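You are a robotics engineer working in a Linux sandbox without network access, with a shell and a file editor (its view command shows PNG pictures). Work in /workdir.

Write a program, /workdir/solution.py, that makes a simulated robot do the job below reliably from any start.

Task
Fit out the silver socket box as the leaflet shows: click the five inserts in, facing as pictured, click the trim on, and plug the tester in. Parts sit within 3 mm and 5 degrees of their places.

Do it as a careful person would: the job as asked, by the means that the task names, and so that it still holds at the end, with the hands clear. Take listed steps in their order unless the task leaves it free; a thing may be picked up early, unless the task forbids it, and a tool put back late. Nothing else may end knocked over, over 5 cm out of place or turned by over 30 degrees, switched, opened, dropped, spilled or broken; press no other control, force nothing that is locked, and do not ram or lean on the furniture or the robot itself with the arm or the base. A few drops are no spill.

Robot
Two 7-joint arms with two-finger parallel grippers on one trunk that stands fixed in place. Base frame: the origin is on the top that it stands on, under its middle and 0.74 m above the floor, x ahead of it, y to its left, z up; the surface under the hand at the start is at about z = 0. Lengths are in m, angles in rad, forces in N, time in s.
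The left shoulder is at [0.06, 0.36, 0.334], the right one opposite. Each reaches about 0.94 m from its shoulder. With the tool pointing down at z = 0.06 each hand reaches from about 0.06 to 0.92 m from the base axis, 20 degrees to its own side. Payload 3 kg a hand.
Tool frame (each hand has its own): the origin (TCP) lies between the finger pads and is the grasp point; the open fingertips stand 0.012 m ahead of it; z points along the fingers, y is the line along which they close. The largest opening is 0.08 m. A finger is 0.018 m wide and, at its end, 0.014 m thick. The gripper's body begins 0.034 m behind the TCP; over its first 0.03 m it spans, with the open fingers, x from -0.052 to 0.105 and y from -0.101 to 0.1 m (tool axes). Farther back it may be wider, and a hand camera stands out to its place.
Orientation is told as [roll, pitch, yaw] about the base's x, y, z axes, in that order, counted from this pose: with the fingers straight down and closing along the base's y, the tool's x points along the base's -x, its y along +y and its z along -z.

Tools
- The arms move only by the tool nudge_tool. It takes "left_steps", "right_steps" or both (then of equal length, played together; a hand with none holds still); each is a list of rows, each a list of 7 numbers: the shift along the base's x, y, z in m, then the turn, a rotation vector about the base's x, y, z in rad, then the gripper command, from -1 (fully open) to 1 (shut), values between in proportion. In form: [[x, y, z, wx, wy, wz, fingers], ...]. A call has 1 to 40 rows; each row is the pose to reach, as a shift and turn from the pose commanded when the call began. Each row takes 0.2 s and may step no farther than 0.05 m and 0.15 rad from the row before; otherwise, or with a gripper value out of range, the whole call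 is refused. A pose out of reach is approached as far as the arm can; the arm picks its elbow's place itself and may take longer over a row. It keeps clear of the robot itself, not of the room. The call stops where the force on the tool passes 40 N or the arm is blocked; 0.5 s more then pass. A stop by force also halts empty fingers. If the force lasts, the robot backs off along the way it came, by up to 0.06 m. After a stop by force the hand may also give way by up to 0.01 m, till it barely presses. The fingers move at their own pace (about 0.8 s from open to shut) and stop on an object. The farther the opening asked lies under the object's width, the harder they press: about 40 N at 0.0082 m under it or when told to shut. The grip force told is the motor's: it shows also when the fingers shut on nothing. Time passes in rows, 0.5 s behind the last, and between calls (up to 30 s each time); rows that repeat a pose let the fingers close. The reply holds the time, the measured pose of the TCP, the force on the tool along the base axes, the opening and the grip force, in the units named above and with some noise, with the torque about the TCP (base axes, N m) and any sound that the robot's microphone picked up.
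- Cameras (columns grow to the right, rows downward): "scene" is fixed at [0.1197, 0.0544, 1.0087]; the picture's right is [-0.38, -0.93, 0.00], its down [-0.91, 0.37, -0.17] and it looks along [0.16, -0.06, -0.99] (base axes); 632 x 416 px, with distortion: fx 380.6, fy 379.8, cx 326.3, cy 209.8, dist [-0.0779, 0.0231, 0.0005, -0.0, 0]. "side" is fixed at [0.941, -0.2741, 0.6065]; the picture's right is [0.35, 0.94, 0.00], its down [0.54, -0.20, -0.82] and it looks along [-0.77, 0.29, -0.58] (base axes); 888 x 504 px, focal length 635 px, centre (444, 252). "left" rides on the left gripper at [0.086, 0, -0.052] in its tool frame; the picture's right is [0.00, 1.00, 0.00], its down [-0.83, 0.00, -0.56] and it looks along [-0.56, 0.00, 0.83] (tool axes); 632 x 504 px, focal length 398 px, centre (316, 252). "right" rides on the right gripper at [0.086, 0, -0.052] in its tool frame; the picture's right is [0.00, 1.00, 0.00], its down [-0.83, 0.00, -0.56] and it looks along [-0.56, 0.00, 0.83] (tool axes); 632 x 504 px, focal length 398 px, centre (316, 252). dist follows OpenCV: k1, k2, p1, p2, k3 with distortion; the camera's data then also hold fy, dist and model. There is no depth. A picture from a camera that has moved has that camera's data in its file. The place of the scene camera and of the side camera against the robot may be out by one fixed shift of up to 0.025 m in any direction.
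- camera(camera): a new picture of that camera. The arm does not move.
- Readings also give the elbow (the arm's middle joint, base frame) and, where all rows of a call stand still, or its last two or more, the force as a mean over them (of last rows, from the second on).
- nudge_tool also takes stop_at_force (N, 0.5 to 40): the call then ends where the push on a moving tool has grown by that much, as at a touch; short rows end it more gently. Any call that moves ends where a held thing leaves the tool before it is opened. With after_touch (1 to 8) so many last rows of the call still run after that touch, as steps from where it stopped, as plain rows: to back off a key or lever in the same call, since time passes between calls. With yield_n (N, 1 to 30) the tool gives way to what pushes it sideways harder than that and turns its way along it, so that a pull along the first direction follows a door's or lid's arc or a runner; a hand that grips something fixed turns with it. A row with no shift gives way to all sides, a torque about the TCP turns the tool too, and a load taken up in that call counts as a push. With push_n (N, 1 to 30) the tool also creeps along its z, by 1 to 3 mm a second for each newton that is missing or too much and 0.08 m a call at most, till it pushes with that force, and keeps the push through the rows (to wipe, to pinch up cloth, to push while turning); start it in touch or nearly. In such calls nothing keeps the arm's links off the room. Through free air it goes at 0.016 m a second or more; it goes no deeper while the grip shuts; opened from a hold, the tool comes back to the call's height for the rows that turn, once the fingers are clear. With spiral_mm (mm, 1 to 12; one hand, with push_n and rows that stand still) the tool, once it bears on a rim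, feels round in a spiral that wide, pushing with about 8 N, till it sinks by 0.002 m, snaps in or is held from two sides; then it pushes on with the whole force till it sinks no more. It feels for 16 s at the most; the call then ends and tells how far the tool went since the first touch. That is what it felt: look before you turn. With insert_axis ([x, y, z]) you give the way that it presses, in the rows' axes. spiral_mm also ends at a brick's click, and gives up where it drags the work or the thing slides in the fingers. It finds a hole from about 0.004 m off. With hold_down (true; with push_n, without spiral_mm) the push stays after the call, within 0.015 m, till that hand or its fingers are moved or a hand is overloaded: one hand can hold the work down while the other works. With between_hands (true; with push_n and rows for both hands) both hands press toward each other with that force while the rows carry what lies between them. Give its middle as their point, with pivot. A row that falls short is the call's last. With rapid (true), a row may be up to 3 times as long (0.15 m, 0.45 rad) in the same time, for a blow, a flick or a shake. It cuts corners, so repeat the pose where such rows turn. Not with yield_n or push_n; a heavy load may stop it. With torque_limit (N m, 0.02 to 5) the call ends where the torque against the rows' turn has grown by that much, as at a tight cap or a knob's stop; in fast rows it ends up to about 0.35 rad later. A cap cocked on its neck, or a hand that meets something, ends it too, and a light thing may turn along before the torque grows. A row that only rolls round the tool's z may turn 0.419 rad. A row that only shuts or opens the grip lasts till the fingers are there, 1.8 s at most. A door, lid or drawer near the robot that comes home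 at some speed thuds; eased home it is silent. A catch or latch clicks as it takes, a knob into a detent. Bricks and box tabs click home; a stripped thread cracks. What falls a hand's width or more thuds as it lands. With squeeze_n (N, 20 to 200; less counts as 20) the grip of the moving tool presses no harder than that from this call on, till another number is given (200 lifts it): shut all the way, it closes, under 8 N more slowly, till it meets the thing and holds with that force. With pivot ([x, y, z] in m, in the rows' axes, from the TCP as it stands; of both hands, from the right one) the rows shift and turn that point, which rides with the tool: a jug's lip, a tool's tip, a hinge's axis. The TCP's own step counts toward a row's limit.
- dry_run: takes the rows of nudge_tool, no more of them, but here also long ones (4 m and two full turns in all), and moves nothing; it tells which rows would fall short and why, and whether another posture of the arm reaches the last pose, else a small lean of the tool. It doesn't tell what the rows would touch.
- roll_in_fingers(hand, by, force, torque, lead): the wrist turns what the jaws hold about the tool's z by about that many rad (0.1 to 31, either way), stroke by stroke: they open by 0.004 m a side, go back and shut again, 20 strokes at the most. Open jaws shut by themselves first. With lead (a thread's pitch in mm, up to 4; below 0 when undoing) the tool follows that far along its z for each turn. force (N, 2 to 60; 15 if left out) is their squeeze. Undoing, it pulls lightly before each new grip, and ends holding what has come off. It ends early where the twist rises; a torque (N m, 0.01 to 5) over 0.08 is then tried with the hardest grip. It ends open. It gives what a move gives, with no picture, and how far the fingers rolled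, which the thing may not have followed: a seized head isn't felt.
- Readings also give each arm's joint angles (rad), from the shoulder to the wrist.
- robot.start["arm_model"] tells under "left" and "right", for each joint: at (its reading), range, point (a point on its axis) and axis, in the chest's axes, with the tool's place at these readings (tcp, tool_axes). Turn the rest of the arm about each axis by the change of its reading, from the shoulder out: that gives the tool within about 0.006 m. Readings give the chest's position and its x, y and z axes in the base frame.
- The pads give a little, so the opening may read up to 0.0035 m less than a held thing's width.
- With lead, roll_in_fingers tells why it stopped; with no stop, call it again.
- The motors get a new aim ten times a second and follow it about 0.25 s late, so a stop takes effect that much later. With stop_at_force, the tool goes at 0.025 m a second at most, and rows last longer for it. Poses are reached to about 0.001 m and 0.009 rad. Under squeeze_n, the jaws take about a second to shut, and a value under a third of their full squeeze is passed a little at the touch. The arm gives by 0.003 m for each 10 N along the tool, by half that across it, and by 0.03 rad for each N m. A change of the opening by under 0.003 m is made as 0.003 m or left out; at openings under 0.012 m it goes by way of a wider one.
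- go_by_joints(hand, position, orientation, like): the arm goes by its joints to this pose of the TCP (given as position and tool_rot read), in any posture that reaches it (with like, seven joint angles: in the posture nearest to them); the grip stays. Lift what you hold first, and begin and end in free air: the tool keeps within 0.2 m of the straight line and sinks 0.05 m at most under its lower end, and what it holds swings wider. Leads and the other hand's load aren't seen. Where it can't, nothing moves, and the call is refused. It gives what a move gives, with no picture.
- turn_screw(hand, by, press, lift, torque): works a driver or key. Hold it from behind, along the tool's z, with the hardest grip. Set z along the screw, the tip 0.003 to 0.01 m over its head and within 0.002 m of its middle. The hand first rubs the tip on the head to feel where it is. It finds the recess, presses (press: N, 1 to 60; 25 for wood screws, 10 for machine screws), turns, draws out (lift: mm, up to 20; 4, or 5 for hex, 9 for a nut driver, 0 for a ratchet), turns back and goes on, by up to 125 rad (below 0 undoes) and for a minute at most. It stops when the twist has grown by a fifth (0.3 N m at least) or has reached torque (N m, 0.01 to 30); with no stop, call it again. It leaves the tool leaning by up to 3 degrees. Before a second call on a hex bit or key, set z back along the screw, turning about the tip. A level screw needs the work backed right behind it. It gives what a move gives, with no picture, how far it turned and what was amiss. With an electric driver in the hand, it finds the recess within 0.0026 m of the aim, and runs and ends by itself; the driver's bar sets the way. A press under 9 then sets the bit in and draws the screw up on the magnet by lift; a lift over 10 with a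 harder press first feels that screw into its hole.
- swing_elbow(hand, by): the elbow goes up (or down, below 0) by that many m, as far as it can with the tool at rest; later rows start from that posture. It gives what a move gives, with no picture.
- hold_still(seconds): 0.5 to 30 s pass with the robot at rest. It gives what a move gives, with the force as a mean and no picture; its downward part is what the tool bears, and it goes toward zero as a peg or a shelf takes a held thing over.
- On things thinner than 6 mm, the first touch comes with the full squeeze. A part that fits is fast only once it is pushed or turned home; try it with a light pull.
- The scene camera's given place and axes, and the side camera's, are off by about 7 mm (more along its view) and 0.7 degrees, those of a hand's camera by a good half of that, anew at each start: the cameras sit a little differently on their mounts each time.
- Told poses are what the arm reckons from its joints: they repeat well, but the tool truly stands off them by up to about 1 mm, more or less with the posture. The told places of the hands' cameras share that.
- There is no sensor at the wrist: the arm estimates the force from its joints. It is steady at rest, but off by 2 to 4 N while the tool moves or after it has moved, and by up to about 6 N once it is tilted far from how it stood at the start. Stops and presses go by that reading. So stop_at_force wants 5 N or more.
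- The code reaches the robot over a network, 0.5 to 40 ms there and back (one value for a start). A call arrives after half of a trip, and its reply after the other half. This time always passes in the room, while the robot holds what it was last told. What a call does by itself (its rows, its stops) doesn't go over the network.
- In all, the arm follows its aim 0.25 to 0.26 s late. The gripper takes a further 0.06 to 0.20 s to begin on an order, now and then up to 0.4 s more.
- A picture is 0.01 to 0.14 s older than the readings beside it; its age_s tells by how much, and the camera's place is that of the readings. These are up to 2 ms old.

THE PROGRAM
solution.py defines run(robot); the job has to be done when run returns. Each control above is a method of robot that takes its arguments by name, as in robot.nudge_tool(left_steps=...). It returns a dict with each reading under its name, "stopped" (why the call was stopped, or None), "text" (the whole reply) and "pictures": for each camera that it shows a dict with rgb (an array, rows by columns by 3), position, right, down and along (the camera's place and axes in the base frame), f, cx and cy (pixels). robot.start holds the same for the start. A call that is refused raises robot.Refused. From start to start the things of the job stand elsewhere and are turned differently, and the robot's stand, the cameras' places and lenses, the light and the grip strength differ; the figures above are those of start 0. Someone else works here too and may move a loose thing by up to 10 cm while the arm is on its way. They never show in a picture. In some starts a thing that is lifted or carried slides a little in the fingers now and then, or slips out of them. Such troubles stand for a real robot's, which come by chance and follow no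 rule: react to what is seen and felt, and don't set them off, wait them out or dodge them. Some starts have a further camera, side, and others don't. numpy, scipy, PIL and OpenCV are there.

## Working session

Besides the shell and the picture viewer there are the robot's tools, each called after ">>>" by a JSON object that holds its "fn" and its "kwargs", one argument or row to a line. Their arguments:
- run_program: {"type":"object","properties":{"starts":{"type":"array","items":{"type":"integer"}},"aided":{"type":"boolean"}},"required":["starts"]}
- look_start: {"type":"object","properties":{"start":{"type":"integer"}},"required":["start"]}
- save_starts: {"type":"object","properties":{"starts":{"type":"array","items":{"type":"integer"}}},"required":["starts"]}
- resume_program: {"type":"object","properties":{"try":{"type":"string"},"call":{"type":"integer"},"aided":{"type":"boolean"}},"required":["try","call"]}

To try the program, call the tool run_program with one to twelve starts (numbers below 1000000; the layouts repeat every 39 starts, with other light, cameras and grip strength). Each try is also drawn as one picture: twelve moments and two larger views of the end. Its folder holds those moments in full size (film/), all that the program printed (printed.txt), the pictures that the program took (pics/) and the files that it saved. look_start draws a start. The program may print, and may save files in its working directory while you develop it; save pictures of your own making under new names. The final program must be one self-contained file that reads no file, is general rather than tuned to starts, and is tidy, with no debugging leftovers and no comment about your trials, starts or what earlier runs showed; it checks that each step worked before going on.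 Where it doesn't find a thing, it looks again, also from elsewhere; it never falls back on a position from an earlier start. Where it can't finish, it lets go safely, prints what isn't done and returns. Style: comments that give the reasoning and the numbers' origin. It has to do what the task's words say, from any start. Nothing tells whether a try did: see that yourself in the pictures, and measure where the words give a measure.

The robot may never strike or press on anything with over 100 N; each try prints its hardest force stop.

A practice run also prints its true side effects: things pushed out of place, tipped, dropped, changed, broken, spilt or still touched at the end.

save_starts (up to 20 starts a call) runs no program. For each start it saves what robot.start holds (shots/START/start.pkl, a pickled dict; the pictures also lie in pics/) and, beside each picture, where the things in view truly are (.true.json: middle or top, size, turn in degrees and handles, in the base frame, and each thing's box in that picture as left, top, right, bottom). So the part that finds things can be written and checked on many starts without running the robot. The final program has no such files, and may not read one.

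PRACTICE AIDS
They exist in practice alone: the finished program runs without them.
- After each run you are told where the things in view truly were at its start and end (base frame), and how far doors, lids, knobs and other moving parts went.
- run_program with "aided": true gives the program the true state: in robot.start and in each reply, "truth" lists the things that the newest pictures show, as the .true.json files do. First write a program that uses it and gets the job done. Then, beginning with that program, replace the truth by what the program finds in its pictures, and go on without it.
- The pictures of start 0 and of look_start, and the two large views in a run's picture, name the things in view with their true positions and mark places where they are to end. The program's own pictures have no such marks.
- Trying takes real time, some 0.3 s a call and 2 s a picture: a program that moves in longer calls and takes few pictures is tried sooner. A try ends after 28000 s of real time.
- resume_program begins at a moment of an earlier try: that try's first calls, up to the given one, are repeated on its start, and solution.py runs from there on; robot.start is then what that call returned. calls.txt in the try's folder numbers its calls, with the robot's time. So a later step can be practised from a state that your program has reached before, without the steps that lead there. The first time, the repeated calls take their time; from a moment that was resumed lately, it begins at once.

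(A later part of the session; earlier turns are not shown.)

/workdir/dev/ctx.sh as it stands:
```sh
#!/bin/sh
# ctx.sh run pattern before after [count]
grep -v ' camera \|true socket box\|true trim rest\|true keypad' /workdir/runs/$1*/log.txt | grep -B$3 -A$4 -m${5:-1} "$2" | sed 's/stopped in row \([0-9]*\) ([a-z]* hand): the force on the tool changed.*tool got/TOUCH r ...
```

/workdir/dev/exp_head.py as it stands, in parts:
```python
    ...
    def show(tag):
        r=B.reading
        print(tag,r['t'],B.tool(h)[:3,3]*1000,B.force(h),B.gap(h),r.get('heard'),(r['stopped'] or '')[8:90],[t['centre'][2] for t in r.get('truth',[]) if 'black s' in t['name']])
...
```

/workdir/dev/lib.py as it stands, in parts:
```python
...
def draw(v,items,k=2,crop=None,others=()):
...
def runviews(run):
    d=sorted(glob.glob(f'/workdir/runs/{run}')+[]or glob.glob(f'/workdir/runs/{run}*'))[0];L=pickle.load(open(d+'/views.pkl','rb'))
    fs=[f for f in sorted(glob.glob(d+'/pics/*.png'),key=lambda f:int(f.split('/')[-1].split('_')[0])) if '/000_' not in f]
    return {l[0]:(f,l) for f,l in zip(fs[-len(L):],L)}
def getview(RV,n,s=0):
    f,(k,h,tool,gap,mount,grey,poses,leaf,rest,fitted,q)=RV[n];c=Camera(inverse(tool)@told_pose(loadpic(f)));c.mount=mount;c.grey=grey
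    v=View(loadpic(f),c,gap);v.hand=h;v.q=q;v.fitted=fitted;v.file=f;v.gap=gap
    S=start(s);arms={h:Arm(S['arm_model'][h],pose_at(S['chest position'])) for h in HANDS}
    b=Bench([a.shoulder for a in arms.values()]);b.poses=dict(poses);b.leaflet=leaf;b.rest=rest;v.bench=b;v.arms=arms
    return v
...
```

```bash
cd /workdir/dev; sh ctx.sh 036_start6 'cannot be made' 12 1 4; for s in 0 14 19; do echo == $s; sh ctx.sh 036_start$s 'cannot be made' 8 0 1; done; echo; sh ctx.sh 036_start13 'no way to carry' 14 0
```

```text
refit white insert 0.89 [300.6 26.6 30.9 0. -0. -90.2] d[ 0.1 0.1 -0.1 -0. -0. -0.1] 
refit white insert 0.89 [300.6 26.6 30.9 0. -0. -90.2] d[ 0.1 0.2 -1.3 -0. -0. -0.1] 
find_seated white insert 0.86 [300.6 26.6 30.8 -0. -0. -90.1] d[ 0.1 0. -0.2 -0. 0. -0. ] 
===== black insert
next_move black insert left take [ 103.7 -9.1 43.7 180. -25. -175.7] goal [300.4 -25.5 31. 0. 0. 89.9] slack 0.018000000000000002 open 0.061 
 #137 t306 go_by l [135.3 -6.9 111.7] [-0.3 25.1 4.2] F [ 0.2 0.4 -1.3] gap 79.9 dq 0.06
refit blue insert 0.89 [116.1 83.5 19. 0.1 -0. 110.8] d[-1.2 -1.6 0.1 0. 0.1 0.2] 
refit black insert 0.93 [101.5 -10.5 19. -0. 0. 4.4] d[-0.9 -1.4 0. -0. 0. 0.1] 
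 #139 t308 nudge l [135.4 -6.9 111.7] [-0.3 25.1 4.1] F [ 0.3 0.4 -1.2] gap 60.9 
 #140 t310 nudge l [117.3 -9. 75.5] [ 0.5 24.9 4.5] F [-0.6 0.2 -0.5] gap 60.9 
 #141 t313 nudge l [103.1 -10.2 43.1] [ 0.1 25.1 4.8] F [-0.6 1.2 0.1] gap 60.9 
find_held black insert 0.00 d[ 0. 0. 0. 0. 0. -0.] 
TROUBLE it cannot be made out between the fingers
 #143 t316 nudge l [128.3 -8.3 97.8] [ 0. 25.1 4.7] F [-0.9 0.2 -2.1] gap 60.9 
--
refit black insert 0.03 [ 300.6 -129.5 31.1 -0. -0. -89.7] d[ 0.3 0. 0.1 -0. 0. 0.3] 
find_seated black insert 0.17 [300.4 -77.5 31.3 -0. -0. -90.1] d[ -0.1 -52. 0.3 -0. 0. 0. ] 
next_move black insert right take [ 101.9 -11.6 43.8 -180. -25. -175.7] goal [300.4 -25.5 31. 0. 0. 89.9] slack 0.018000000000000002 open 0.061 
 #147 t323 go_by l [370.9 360.4 439.2] [-0.3 -0.2 0.1] F [-0.4 0.5 -0.8] gap 79.9 dq 0.00
 #148 t325 go_by r [133.6 -9.2 111.7] [ 0. 25.2 4.2] F [-0.5 1.2 -0.6] gap 53.0 dq 0.07
 #149 t327 nudge r [133.4 -9.3 111.6] [ 0. 25.2 4.2] F [-0.5 1.1 -0.8] gap 79.9 
refit blue insert 0.93 [117.1 85.6 19. -0. -0. 110.7] d[ 0.9 2.1 -0. 0. -0.1 -0.1] 
refit black insert 0.94 [102.2 -8.7 19. -0. 0. 4.3] d[ 1.5 3. -0. -0. 0. 0. ] 
 #151 t329 nudge r [133.3 -9.3 111.6] [ 0. 25.2 4.2] F [-0.4 1.1 -0.7] gap 60.9 
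 #152 t331 nudge r [118.2 -7. 75.5] [ 0.3 24.8 4.4] F [ 0.8 -0.2 -0.3] gap 60.9 
 #153 t334 nudge r [103.9 -8.5 43.7] [-0.3 24.9 4.2] F [-1.2 0.8 2.4] gap 60.9 
find_held black insert 0.00 d[-0. 0. 0. 0. -0. -0.] 
TROUBLE it cannot be made out between the fingers
 #155 t337 nudge r [129.3 -6.6 98.5] [-0.2 24.9 4.2] F [ 1.1 0.6 -1. ] gap 60.9 
--
refit black insert 0.00 [301.1 -27.6 31. -0. 0. -88.9] d[ 0.6 -2.1 -0. 0. 0. 1.2] 
refit black insert 0.41 [ 300.7 -74.8 31.7 -0. 0. -180. ] d[ 0.4 2.7 0.7 0. -0. -89.9] 
refit black insert 0.33 [ 301.3 -130.8 30.8 0. -0. -0.1] d[ 1. -1.3 -0.2 -0. -0. 89.9] 
find_seated black insert 0.43 [ 300.7 -74.8 31.7 -0. 0. -180. ] d[ 0.3 -49.3 0.7 0. -0. -89.9] 
next_move black insert right take [ 103.5 -8.5 38.4 180. -35. -175.8] goal [300.4 -25.5 31. 0. 0. 89.9] slack 0.018000000000000002 open 0.061 
 #159 t343 go_by r [147.3 -5.5 99.5] [-0.1 34.9 4.1] F [0.7 1.5 1.7] gap 79.9 dq 0.03
refit blue insert 0.85 [116.8 85.5 19. -0. -0. 110.8] d[-0.3 -0.1 -0. -0. 0. 0.1] 
refit black insert 0.92 [101.9 -8.9 19. -0. -0. 4.3] d[ 0.1 -0.2 0.1 -0. -0. 0.2] 
 #161 t345 nudge r [146.9 -5.5 99.5] [-0.1 34.8 4.2] F [0.7 1.5 1.7] gap 60.9 
 #162 t347 nudge r [123. -7.1 67. ] [ 0.4 35.1 4.5] F [1.2 1.3 0. ] gap 60.9 
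 #163 t350 nudge r [103.3 -8.7 39. ] [-0.2 34.9 4.1] F [1.1 1.8 0.3] gap 60.9 
find_held black insert 0.15 d[-0. 0. 0. -0. 0. 0.] 
TROUBLE it cannot be made out between the fingers
 #165 t353 nudge r [138.3 -6.3 88.1] [-0.2 34.9 4.1] F [ 0.8 2. -0.7] gap 60.9 
--
refit black insert 0.26 [ 301.8 -130.6 30.4 -0. -0. 179.9] d[ 1.5 -1.1 -0.6 -0. 0. -90. ] 
find_seated black insert 0.31 [300.4 -77.5 32.1 -0. 0. -90.1] d[ -0.1 -52. 1.1 0. 0. -0. ] 
next_move black insert left take [ 103.7 -8.6 38.4 -180. -35. -175.8] goal [300.4 -25.5 31. 0. 0. -90.1] slack 0.018000000000000002 open 0.061 
 #169 t360 go_by r [ 301.2 -129.9 344.9] [ 2.9 6.7 23.7] F [-0.4 1.9 2.3] gap 79.9 dq 0.02
 #170 t362 go_by r [ 370.4 -360.3 439.4] [ 0. -0.1 -0.1] F [0.9 0.4 1.5] gap 79.9 dq 0.00
 #171 t364 go_by l [145.5 -5.3 99.8] [ 0. 34.8 4.3] F [ 0.6 0.4 -0.5] gap 79.9 dq 0.01
refit blue insert 0.84 [116.4 83.3 19.1 0.2 -0. 110.9] d[-0.4 -2.1 0. -0.1 0.2 0.1] 
refit black insert 0.94 [ 101.8 -10.8 19. 0. -0. -175.7] d[-0.2 -2. 0.1 -0. 0. 0. ] 
 #173 t366 nudge l [145.8 -5.2 99.8] [ 0. 34.8 4.3] F [ 0.5 0.5 -0.4] gap 60.9 
 #174 t368 nudge l [124.1 -9.1 67.2] [-0.1 35.2 4.1] F [-0.3 0.8 -0.7] gap 60.9 
 #175 t371 nudge l [103.5 -10.8 38.2] [-0.1 35.2 4.2] F [-0.7 1.6 -0.2] gap 60.9 
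find_held black insert 0.06 d[-2.7 -0.6 6.6 -0. -0. 0. ] 
TROUBLE it cannot be made out between the fingers
 #177 t374 nudge l [137.5 -8.1 87.4] [-0.2 35.2 4.1] F [-1.9 1. -2. ] gap 60.9 
== 0
refit trim 0.80 [398.5 -55. 16.2 0.1 0.1 87.2] d[-0.8 -1.2 0.1 -0.1 0.1 0.3] 
refit white insert 0.13 [ 233.1 -122.6 8. 134.4 -65.8 -140.7] d[ 0.6 -0.1 -1. 85.9 -14.6 26.1] 
find white insert False 0.15 [413.3 -34.6 19. -0. 0. 117.1] 
refit white insert 0.55 [ 238. -117.5 19.8 -120.3 18.3 70. ] d[ 4.4 3.5 -6.6 -12.4 2.4 -7. ] 
 #110 t242 nudge l [ 238.6 -148.8 97.2] [16.4 0.2 -4.7] F [1.2 0. 0.2] gap 57.1 
 #111 t244 nudge l [ 239.5 -138.3 58.6] [16.4 -0.2 -5. ] F [1.3 0.5 0.7] gap 57.1 
 #112 t247 nudge l [ 240.6 -128.2 25.5] [16.4 -0.1 -5. ] F [ 0.6 -0.6 -0.1] gap 57.1 
find_held white insert 0.19 d[ 5.6 0.6 2.6 0. 0. -0. ] 
TROUBLE it cannot be made out between the fingers
== 14
 #31 t65 go_by l [175.5 -62.5 114.5] [ -0.1 -0.1 -122.8] F [ 0.4 -0.1 -0.8] gap 80.0 dq 0.01
refit red insert 0.97 [ 174.5 -63.2 19. -0. -0.1 -123.1] d[-1.3 -0.3 0. -0. 0. -0.2] 
refit black insert 0.84 [ 151.8 -199.8 19. 0. 0. -148.2] d[-1.7 0.2 -0. -0. 0. 0.3] 
 #33 t66 nudge l [175.7 -62.6 114.4] [ -0.2 -0.1 -122.8] F [ 0.2 0.1 -0.8] gap 61.0 
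 #34 t69 nudge l [174.7 -63. 73.5] [ 0.2 0.1 -123.2] F [-0.3 0.6 -0.6] gap 61.0 
 true red breaker insert (0.104, -0.044, 0.019, -120.0, 0)
 #35 t72 nudge l [174.3 -63.5 39.1] [ 0.2 0.1 -123.2] F [-0.1 -0.2 0.6] gap 61.0 
find_held red insert 0.00 d[-0. 0. -0. 0. -0. -0.] 
TROUBLE it cannot be made out between the fingers
== 19
next_move green insert right take [283.2 359. 38.8 180. 15. -59.2] goal [299.4 -29.3 31. 0. 0. -90.2] slack 0.018000000000000002 open 0.061 
 #161 t316 go_by r [292.8 342.1 111. ] [ 0.3 -14.8 120.7] F [ 0.4 -0.6 0.2] gap 79.8 dq 0.02
refit green insert 0.98 [280.9 360.5 19. 0. -0. 120.5] d[-1.8 0.9 0.1 0. 0. -0.3] 
 #163 t318 nudge r [293. 341.9 111.2] [ 0.3 -14.9 120.7] F [ 0.4 -0.6 0.1] gap 60.8 
 #164 t320 nudge r [285.9 352.2 73.2] [ 0. -15.2 120.7] F [ 0.9 -1.4 1.1] gap 60.8 
 true green network insert (0.276, 0.414, 0.019, 124.0, 0)
 #165 t323 nudge r [281.4 359.9 38.5] [ -0.2 -15. 120.4] F [ 0.8 -0.8 1. ] gap 60.8 
find_held green insert 0.08 d[ 7.7 0.5 -3.7 -0. -0. 0. ] 
TROUBLE it cannot be made out between the fingers

box_in [-0.2 -1. -0.8 -0. 0. -0.1] 
refit white insert 0.80 [250.4 177.9 29.8 -0. -0.1 -90. ] d[-0. -0.8 -1.2 -0.1 0. 0.1] 
refit white insert 0.80 [250.4 177.9 29.8 -0. -0.1 -90. ] d[ 0.1 -0.8 -2.1 -0.1 0. 0.1] 
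find_seated white insert 0.75 [250.4 178.7 30.8 0. -0. -90.1] d[-0. -0. -0.2 -0. -0. 0. ] 
===== black insert
next_move black insert right take [ 274.5 -125.7 38.9 180. 15. 98.3] goal [250.3 126.7 31. 0. 0. -90.1] slack 0.018000000000000002 open 0.061 (1.1s)
 #94 t202 go_by r [280.8 52.1 142.7] [ 0.5 -0.8 -86. ] F [1.2 1.2 0.4] gap 80.0 dq 0.01
 #95 t203 go_by r [ 271.7 -106.3 111.5] [ 0.2 -15.1 -81.7] F [1.8 0.8 0.8] gap 80.0 dq 0.04
refit stand 0.63 [196.1 -92.5 12.5 -0. 0. -90.4] d[ 0.6 2.1 -0. 0. -0. -0.5] 
refit black insert 0.81 [ 274. -126.5 19. 0. -0. -81.8] d[-0.7 0. -0. -0. -0. -0.1] 
 #97 t205 nudge r [ 271.6 -106.7 111.2] [ 0.2 -15.1 -81.7] F [1.7 0.5 0.8] gap 60.8 
 #98 t207 nudge r [ 272.6 -116.5 73. ] [ -0.4 -15.1 -81.6] F [1.3 0.1 1.7] gap 60.8 
 #99 t210 nudge r [ 274. -125.9 38.2] [ 0. -14.8 -82.1] F [ 0.7 -0.3 1. ] gap 60.8 
find_held black insert 0.89 d[-1.2 -0.1 0.6 -0. -0. -0. ] 
TROUBLE no way to carry it
```

```bash
cd /workdir/dev; cat > show.py <<'E'
# show.py run n n n ... : raw views with the bench map overlaid
from lib import *
RV=runviews(sys.argv[1]);ims=[]
for a in sys.argv[2:]:
    if '_' in a: RV=runviews(a);continue
    v=getview(RV,int(a));ims.append(draw(v,[(n,p) for n,p in v.bench.poses.items()],k=1))
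w=3 if len(ims)>4 else 2
while len(ims)%w: ims.append(ims[0]*0)
cv2.imwrite('../v/a.png',np.vstack([np.hstack(ims[k:k+w]) for k in range(0,len(ims),w)]))
E
python show.py 036_start6 142 154 164 176 036_start0 109 113
```

```text
(no output)
```

View /workdir/v/a.png

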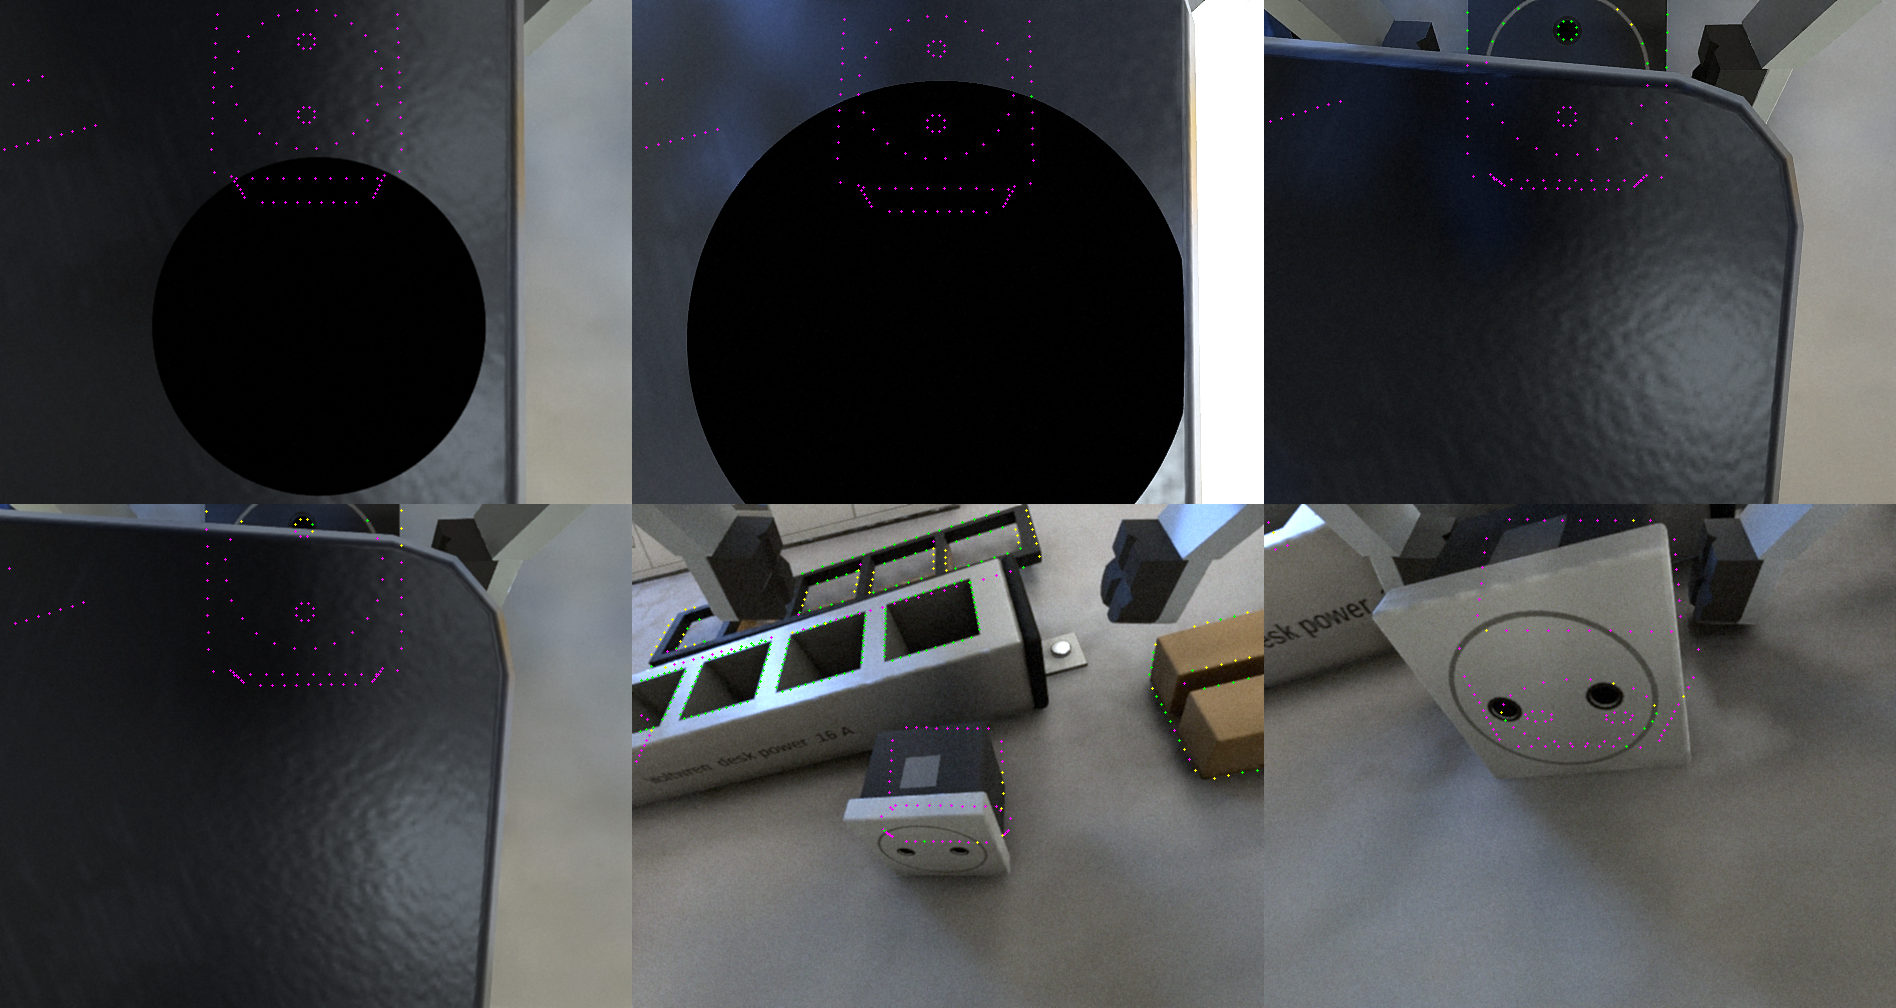

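```bash
cd /workdir/dev; for s in 0 6; do echo == $s; awk '/left the fingers/{on=1} /===== black/{on=0} on' ../runs/036_start$s/log.txt | grep -v 'go_by\| nudge\|true [^w]\|find_seated\|box_in\|^refit white insert .... .\?.\?\(29\|30\)\|^refit [^w]' | sed 's/  */ /g' | cut -c1-140; done
```

```text
== 0
TROUBLE it left the fingers
 #75 camera left
find white insert False 0.08 [ 287.4 -372.6 19. -0. -0. -100.8] (0.7s)
 #77 camera left
find white insert False 0.11 [442.2 30.1 19. 0. -0. -93.1] (0.8s)
refit white insert 0.13 [284.2 27.3 52.8 0.1 0. 3.4] d[-16. 0.3 21.8 0. -0. 93.5] (0.1s)
refit white insert 0.16 [289.6 -23.9 45.8 -0. 0. -0.1] d[-10.6 1. 14.8 0. 0. 90. ] (0.1s)
find white insert True 0.72 [ 286.7 -93.4 90.9 146.9 -85.3 -146.6] (14.0s)
find white insert True 0.64 [ 236.1 -130.7 12.4 -113.6 6.8 77.4] (10.7s)
 #79 camera left
 #81 camera left
refit white insert 0.17 [ 288.5 -89.9 85.8 -116.2 74. 68. ] d[ 1.8 3.5 -5.1 -167.1 -5.5 -15.5] (0.1s)
refit white insert 0.07 [ 286.2 -96. 82.7 -147.9 -90. 148.8] d[-0.6 -2.6 -8.2 -2.6 3.9 0.6] (0.1s)
confirm white insert 2 0.09 [282.4 -90.6 72.7 104.8 -7.2 -92.1] (2.7s)
 #83 camera left
 #85 camera left
refit white insert 0.15 [ 235.1 -129.9 13.4 -109. 6.4 81.3] d[-1. 0.7 1. 1.2 4.4 3.3] (0.1s)
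refit white insert 0.10 [ 240.1 -130.4 8.9 -121.5 8.4 73.8] d[ 4. 0.2 -3.5 -3.5 -7.2 -2.6] (0.1s)
confirm white insert 2 0.69 [ 220.2 -122.6 21.4 -85.5 0. 80.2] (2.8s)
next_move white insert right take [ 201.4 -119.3 24.9 180. -45. -9.8] goal [300.2 27.1 31. 0. 0. 89.9] slack 0.018000000000000002 open 0.061
 #91 camera right
refit white insert 0.54 [ 220.9 -122.7 22.4 -89.9 -0. 80.3] d[ 0.7 -0.1 1. -0.7 -4.4 0.1] (0.1s)
find white insert False 0.00 None (0.6s)
refit white insert 0.68 [ 232.5 -122.5 9. -106.6 -16.4 85.1] d[ 0. -0. -0.2 0.1 -0. 0. ] (0.1s)
TROUBLE things do not lie as they did
next_move white insert left take [ 240.4 -128. 25.3 163.6 0. 175.1] goal [150. -60. 22.4 -90. 0. -90. ] slack 0 open 0.057 (9.3s)
 #109 camera left
refit white insert 0.13 [ 233.1 -122.6 8. 134.4 -65.8 -140.7] d[ 0.6 -0.1 -1. 85.9 -14.6 26.1] (0.1s)
find white insert False 0.15 [413.3 -34.6 19. -0. 0. 117.1] (0.7s)
refit white insert 0.55 [ 238. -117.5 19.8 -120.3 18.3 70. ] d[ 4.4 3.5 -6.6 -12.4 2.4 -7. ] (0.1s)
 #113 camera left
find_held white insert 0.19 d[ 5.6 0.6 2.6 0. 0. -0. ] (0.7s)
TROUBLE it cannot be made out between the fingers
 #117 camera left
find white insert False 0.12 [ 433.6 -157.4 19. 0. 0. -2.1] (0.7s)
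refit white insert 0.14 [ 289.3 -128.3 48.3 -0. 0. 179.7] d[-10.7 0.6 17.3 0. 0. -90.2] (0.1s)
 #119 camera left
find white insert False 0.12 [ 396.3 -207. 19. -0. 0. 87.7] (0.7s)
find white insert True 0.74 [ 230.7 -121.9 17.1 106.7 8.4 -97.3] (10.4s)
find white insert True 0.74 [ 221.3 -121.7 20.1 85.9 -75.9 -94.5] (8.9s)
 #121 camera left
 #123 camera left
refit white insert 0.62 [ 221.4 -122.7 20.4 93. -78.5 -100.4] d[ 0.1 -1. 0.3 -2.8 -1.2 1. ] (0.1s)
refit white insert 0.46 [ 220.4 -120.1 22. -86.3 -11.1 84. ] d[ -1. 1.6 1.9 -92. 13.2 6.2] (0.1s)
confirm white insert 2 0.65 [ 220. -122.6 21.7 85.8 -0. -99.7] (2.4s)
next_move white insert left take [ 202.8 -119.7 36.7 -180. 25. 170.3] goal [150. -60. 19. 0. 0. -90.] slack 0 open 0.061 (1.5s)
 #125 camera left
refit white insert 0.32 [ 220.7 -122. 22.4 89.9 0. -98.5] d[ 0.7 0.6 0.7 -0.6 -4. 1.2] (0.1s)
find white insert False 0.15 [ 409.5 32.5 19. -0. -0. -170.8] (0.6s)
refit white insert 0.45 [ 201.1 -119.6 28. 4.2 -25. 160.3] d[ 0. -0. -0. 0. -0. -0.] (0.1s)
 #129 camera left
find_held white insert 0.87 d[ 0.5 0.7 -0.4 0. -0. -0. ] (0.5s)
 true white socket insert (0.22, -0.123, 0.022, 81.0, 86)
 true white socket insert (0.15, -0.061, 0.086, 90.0, 1)
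 #132 camera left
find_held white insert 0.93 d[-1.1 -0.5 1.1 -0. 0. -0. ] (0.5s)
 true white socket insert (0.151, -0.06, 0.05, 90.0, 1)
 true white socket insert (0.15, -0.06, 0.02, 90.0, 1)
 true white socket insert (0.15, -0.06, 0.019, 90.0, 0)
next_move white insert left take [150. -60. 39. 180. 0. 90.] goal [300.2 27.1 31. 0. 0. -90.1] slack 0.018000000000000002 open 0.061 (0.7s)
 #143 camera left
refit white insert 0.87 [150.3 -59.5 19. -0. -0. -89.8] d[ 0.3 0.5 0. -0. 0. 0.2] (0.1s)
 #147 camera left
find_held white insert 0.92 d[-0. 0.6 0.5 -0. -0. 0. ] (0.1s)
 true white socket insert (0.3, 0.027, 0.087, 90.0, 0)
 #150 camera left
find_held white insert 0.93 d[ 0. -0.4 0.1 -0. -0. 0. ] (0.1s)
 true white socket insert (0.3, 0.027, 0.063, 90.0, 0)
 #152 camera left
find_held white insert 0.90 d[-0. 0. 0. -0. -0. 0.] (0.1s)
 true white socket insert (0.3, 0.027, 0.058, 90.0, 0)
 true white socket insert (0.3, 0.027, 0.055, 90.0, 0)
 true white socket insert (0.3, 0.027, 0.034, 90.0, 0)
 true white socket insert (0.3, 0.027, 0.032, 91.0, 0)
 #160 camera left
 true white socket insert (0.3, 0.027, 0.032, 90.0, 0)
 true white socket insert (0.3, 0.027, 0.031, 90.0, 0)
 #170 camera left
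== 6
TROUBLE it left the fingers
 #73 camera right
find white insert False 0.00 None (0.5s)
 #75 camera right
find white insert False 0.04 [349.5 101.8 19. -0. -0. 162.7] (0.7s)
find white insert True 0.94 [236.3 227.6 20.8 -86.1 -0.1 -8.8] (11.1s)
find white insert True 0.75 [ 236.9 227.8 23. 28.8 -87.6 -128.9] (9.1s)
 #78 camera right
 #81 camera right
refit white insert 0.92 [236.6 227.2 21.2 -85.8 0.2 -8.6] d[ 0.3 -0.4 0.4 0.3 0.3 0.2] (0.1s)
refit white insert 0.70 [235.9 227.5 22.4 6.3 89.9 87. ] d[-0.5 -0.1 1.6 11.1 89.4 2.8] (0.1s)
confirm white insert 2 0.86 [236.7 227.5 20.2 4.9 86.1 86.3] (2.8s)
next_move white insert right take [239.2 244.3 24.3 179.7 0. -98.6] goal [410. 200. 22.4 -45. 90. 0. ] slack 0 open 0.061 (4.8s)
 #84 camera right
refit white insert 0.68 [236.4 227.5 22.4 6.1 89.9 86.7] d[-0.2 0. 2.2 -3.8 0.3 -0.9] (0.1s)
refit white insert 0.68 [236.4 227.5 22.4 -6.2 -89.9 -93.2] d[ 0. -0.1 1.2 -4.2 0.6 -0.4] (0.1s)
TROUBLE things do not lie as they did
next_move white insert right take [239.1 243.5 25.3 180. 15. -99.4] goal [ 410. 200. 22.4 -135. -90. 0. ] slack 0 open 0.061 (5.0s)
 #86 camera right
refit white insert 0.73 [236.5 227.6 22.4 -5.3 -89.9 -93.6] d[ 0. 0.1 0. -0. 0. 0.5] (0.1s)
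refit white insert 0.73 [236.5 227.6 22.4 5.2 89.9 86.3] d[ 0. 0. 1. -4.4 0.6 -0.1] (0.1s)
TROUBLE things do not lie as they did
next_move white insert right take [ 239.1 244.4 25.4 -180. 0. 81.1] goal [410. 200. 22.4 -45. 90. 0. ] slack 0 open 0.061 (5.0s)
 #89 camera right
refit white insert 0.72 [236.4 227.6 20.9 -2.6 86.1 78.7] d[-0.1 0. -1.5 3.8 -0.8 0.2] (0.1s)
 #93 camera right
find_held white insert 0.89 d[ 0.6 0.2 -0.4 0. -0. -0. ] (0.1s)
 true white socket insert (0.235, 0.227, 0.022, 82.0, 86)
 true white socket insert (0.407, 0.199, 0.091, 125.0, 90)
 #96 camera right
find_held white insert 0.90 d[-0.5 -0.5 0.1 0. -0. -0. ] (0.5s)
 true white socket insert (0.409, 0.2, 0.052, 135.0, 90)
 true white socket insert (0.408, 0.199, 0.023, 145.0, 90)
 true white socket insert (0.407, 0.198, 0.022, 46.0, 86)
next_move white insert left take [423.2 213.2 35.9 180. 35. 45. ] goal [300.5 26.5 31. 0. 0. 89.9] slack 0.018000000000000002 open 0.061 (1.
 #104 camera left
refit white insert 0.52 [407.4 196.7 22.4 -17. 89.9 27.2] d[-2.6 -3.3 0. 0. -0.1 -0.8] (0.1s)
find white insert False 0.12 [407.8 -53.8 19. -0. -0. 175.2] (0.7s)
refit white insert 0.52 [407.4 196.7 22.4 -16.9 89.9 27.3] d[-0.4 0.2 0.5 -2.5 2.6 -1.5] (0.1s)
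 #108 camera left
find_held white insert 0.88 d[-3.6 0.2 2.1 0. 0. -0. ] (0.1s)
 true white socket insert (0.3, 0.027, 0.087, 90.0, 1)
 #111 camera left
find_held white insert 0.92 d[-0.8 0. 1.1 -0. 0. 0. ] (0.6s)
 true white socket insert (0.299, 0.027, 0.064, 90.0, 1)
 #113 camera left
find_held white insert 0.92 d[-0. -0. 0. -0. -0. -0.] (0.1s)
 true white socket insert (0.299, 0.027, 0.064, 90.0, 0)
 true white socket insert (0.3, 0.027, 0.064, 89.0, 1)
 true white socket insert (0.3, 0.028, 0.064, 89.0, 1)
 true white socket insert (0.299, 0.028, 0.064, 90.0, 1)
 true white socket insert (0.299, 0.028, 0.064, 90.0, 0)
 true white socket insert (0.3, 0.027, 0.064, 89.0, 1)
 true white socket insert (0.3, 0.027, 0.041, 89.0, 1)
 true white socket insert (0.3, 0.027, 0.032, 90.0, 0)
 #126 camera left
 true white socket insert (0.3, 0.027, 0.031, 90.0, 0)
 #136 camera left
TROUBLE it left the fingers
 #224 camera right
find blue insert False 0.91 [185.1 26.6 18.9 -0. 0. 36.8] (0.3s)
next_move blue insert right take [185.1 26.6 38.9 180. 0. 36.8] goal [300.4 -77.5 31. 0. 0. -90.1] slack 0.018000000000000002 open 0.061 (0.
 #227 camera right
 #231 camera right
find_held blue insert 0.93 d[ 0.6 -0.1 0.8 -0. 0. 0. ] (0.1s)
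 #234 camera right
find_held blue insert 0.92 d[ 0. -0.2 -0. -0. 0. 0. ] (0.1s)
 #236 camera right
find_held blue insert 0.92 d[ 0. 0. 0. 0. -0. -0.] (0.1s)
 #247 camera right
 #257 camera right
===== green insert
next_move green insert left take [432.7 336.5 39. 180. 0. -95.1] goal [ 300.3 -129.5 31. 0. 0. -90.1] slack 0.018000000000000002 open 0.061 
 #260 camera left
 #264 camera left
find_held green insert 0.97 d[-1. -0. 1.3 0. -0. -0. ] (0.1s)
 #268 camera left
find_held green insert 0.91 d[-0.1 0.2 -0.1 0. 0. -0. ] (0.1s)
 #270 camera left
find_held green insert 0.88 d[ 0. 0. 0. -0. 0. 0.] (0.1s)
 #279 camera left
 #289 camera left
===== trim
next_move trim left take [434.5 -40.7 26. 180. 0. 87.5] goal [300.4 -25.5 46. 0. 0. 89.9] slack 0.003 open 0.074 (0.4s)
 #291 camera left
 #295 camera left
find_held trim 0.79 d[-0.3 0.8 1.2 -0. 0. -0.1] (0.2s)
 #298 camera left
find_held trim 0.86 d[ 0.1 -0.5 0.2 -0. 0. 0. ] (1.1s)
 #300 camera left
find_held trim 0.78 d[ 0. -0. 0. 0. 0. -0.] (0.1s)
 #312 camera left
 #322 camera left
===== tester
next_move tester left take [ 129.5 -172.8 36.7 -179.9 15. 77.2] goal [150. -60. 17.8 90. -0. 135. ] slack 0 open 0.051 (3.7s)
 #324 camera left
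find stand False 0.62 [ 161.6 -230.9 11.2 0.1 -0.2 69.4] (0.3s)
 #328 camera left
find_held tester 0.65 d[0.3 0.8 0.6 0. 0. 0. ] (0.1s)
 #331 camera left
find_held tester 0.82 d[-0.3 -1. 0.5 0. 0. -0. ] (0.5s)
next_move tester right take [ 152.9 -57.1 19.9 -180. -45. -135. ] goal [300.5 26.5 68.5 0. 0. -90.1] slack 0.006 open 0.056 (0.8s)
 #341 camera right
 #345 camera right
find_held tester 0.89 d[ 0.8 0. -0. -0. -0. 0. ] (0.0s)
 #348 camera right
find_held tester 0.71 d[ 0.1 -0.3 -0.3 -0. -0. -0. ] (0.1s)
 #350 camera right
find_held tester 0.74 d[-0. -0. -0. 0. -0. 0.] (0.1s)
 #361 camera right
 #372 camera right
```

```bash
cd /workdir/dev; cat probe.py | head -40; grep -n "ups" parts/*.py; grep -n "refit\|find_tumbled" parts/*.py
```

```text
def _run(robot):
    f=Fitter(robot);f.fold();f.survey()
    b=f.body
    def go(h,t):
        S=f.planner.stances(h,[t],b.joints(h));s=min(S,key=lambda s:s.cost);f._follow(h,s.posture)
    for yaw,sl,d in ((90,80,.17),(100,70,.17),(-90,80,.17),(-100,70,.17),(140,62,.2),(180,75,.17),(180,30,.2),(120,30,.2)):
        try: f.look_at(np.array([0.03,0,.1]),d,[yaw],sl);print(yaw,sl)
        except Trouble: pass
    f.park('left');f.park('right')
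    for yaw in (70,160,115):
        t=pose_at([.42,-.15,.3],turn(yaw*DEG*Z)@DOWN)
        go('right',t);robot.camera(camera='side');print(b.tool('right').tolist())
parts/b_shapes.py:39:    def __init__(self, colour, spacing=4, ups=(Z,), twofold=True):
parts/b_shapes.py:41:        self.ups = ups                  # the own axes that can point up when it lies at rest
parts/b_shapes.py:112:    shape = Shape(colour, ups=(Z, X, -X, Y, -Y, -Z), twofold=twofold)
parts/b_shapes.py:121:    shape = Shape("yellow", ups=(Y, X, -Z))
parts/c_vision.py:223:def turns_with(ups, step, span=360):
parts/c_vision.py:224:    """Axes for a thing that has one of the ups on top, for every heading."""
parts/c_vision.py:225:    tips = [Rotation.align_vectors([Z], [up])[0].as_matrix() for up in ups]
parts/c_vision.py:336:def find_resting(view, shape, place, others, ups, floor=0.0):
parts/c_vision.py:337:    fits = search(view, shape, turns_with(ups, 10), place, 0.03, 1.5 * MM, others, floor)
parts/c_vision.py:345:    ups = np.c_[np.sqrt(1 - heights ** 2)[:, None] * np.c_[np.cos(angles), np.sin(angles)], heights]
parts/c_vision.py:346:    turns = turns_with([*shape.ups, *ups], 15)
parts/c_vision.py:465:        fits = [find_resting(view, shape, place, others, shape.ups[:1])
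parts/c_vision.py:481:    if len(shape.ups) > 1:
parts/e_plan.py:8:AMPLE = 0.01            # the room that a plan must leave, so that small surprises do not upset it
parts/e_plan.py:409:    def on_bench(self, name, ups):
parts/e_plan.py:413:                 for axes in turns_with(ups, 45)]
parts/e_plan.py:431:        ups = (X, -X, Y, -Y, -Z) if name == "tester" else (X, -X, Y, -Y, -Z, Z)
parts/e_plan.py:432:        goals = self.on_bench(name, [max(ups, key=lambda up: up @ pose[2, :3])])
parts/c_vision.py:342:def find_tumbled(view, shape, place, others, floor=0.0):
parts/c_vision.py:396:def refit(view, shape, pose, others):
parts/c_vision.py:424:    free = best(refit(view, shape, guess, others) for guess in guesses)
parts/c_vision.py:463:            fits += [refit(view, shape, fit.pose, others)] if fit.score else []
parts/c_vision.py:470:            fits += [find_tumbled(view, shape, place, others, floor)
parts/c_vision.py:480:    guesses = [pose] + [refit(view, shape, pose, others).pose for view in views]
parts/c_vision.py:482:        guesses += [find_tumbled(view, shape, pose[:3, 3], others, floor).pose for view in views]
parts/g_job.py:177:            fit = refit(view, shape, pose, others)
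parts/g_job.py:182:                other = find_tumbled(view, shape, pose[:3, 3], others, floor)
parts/g_job.py:184:                    fit = refit(view, shape, other.pose, others)
```

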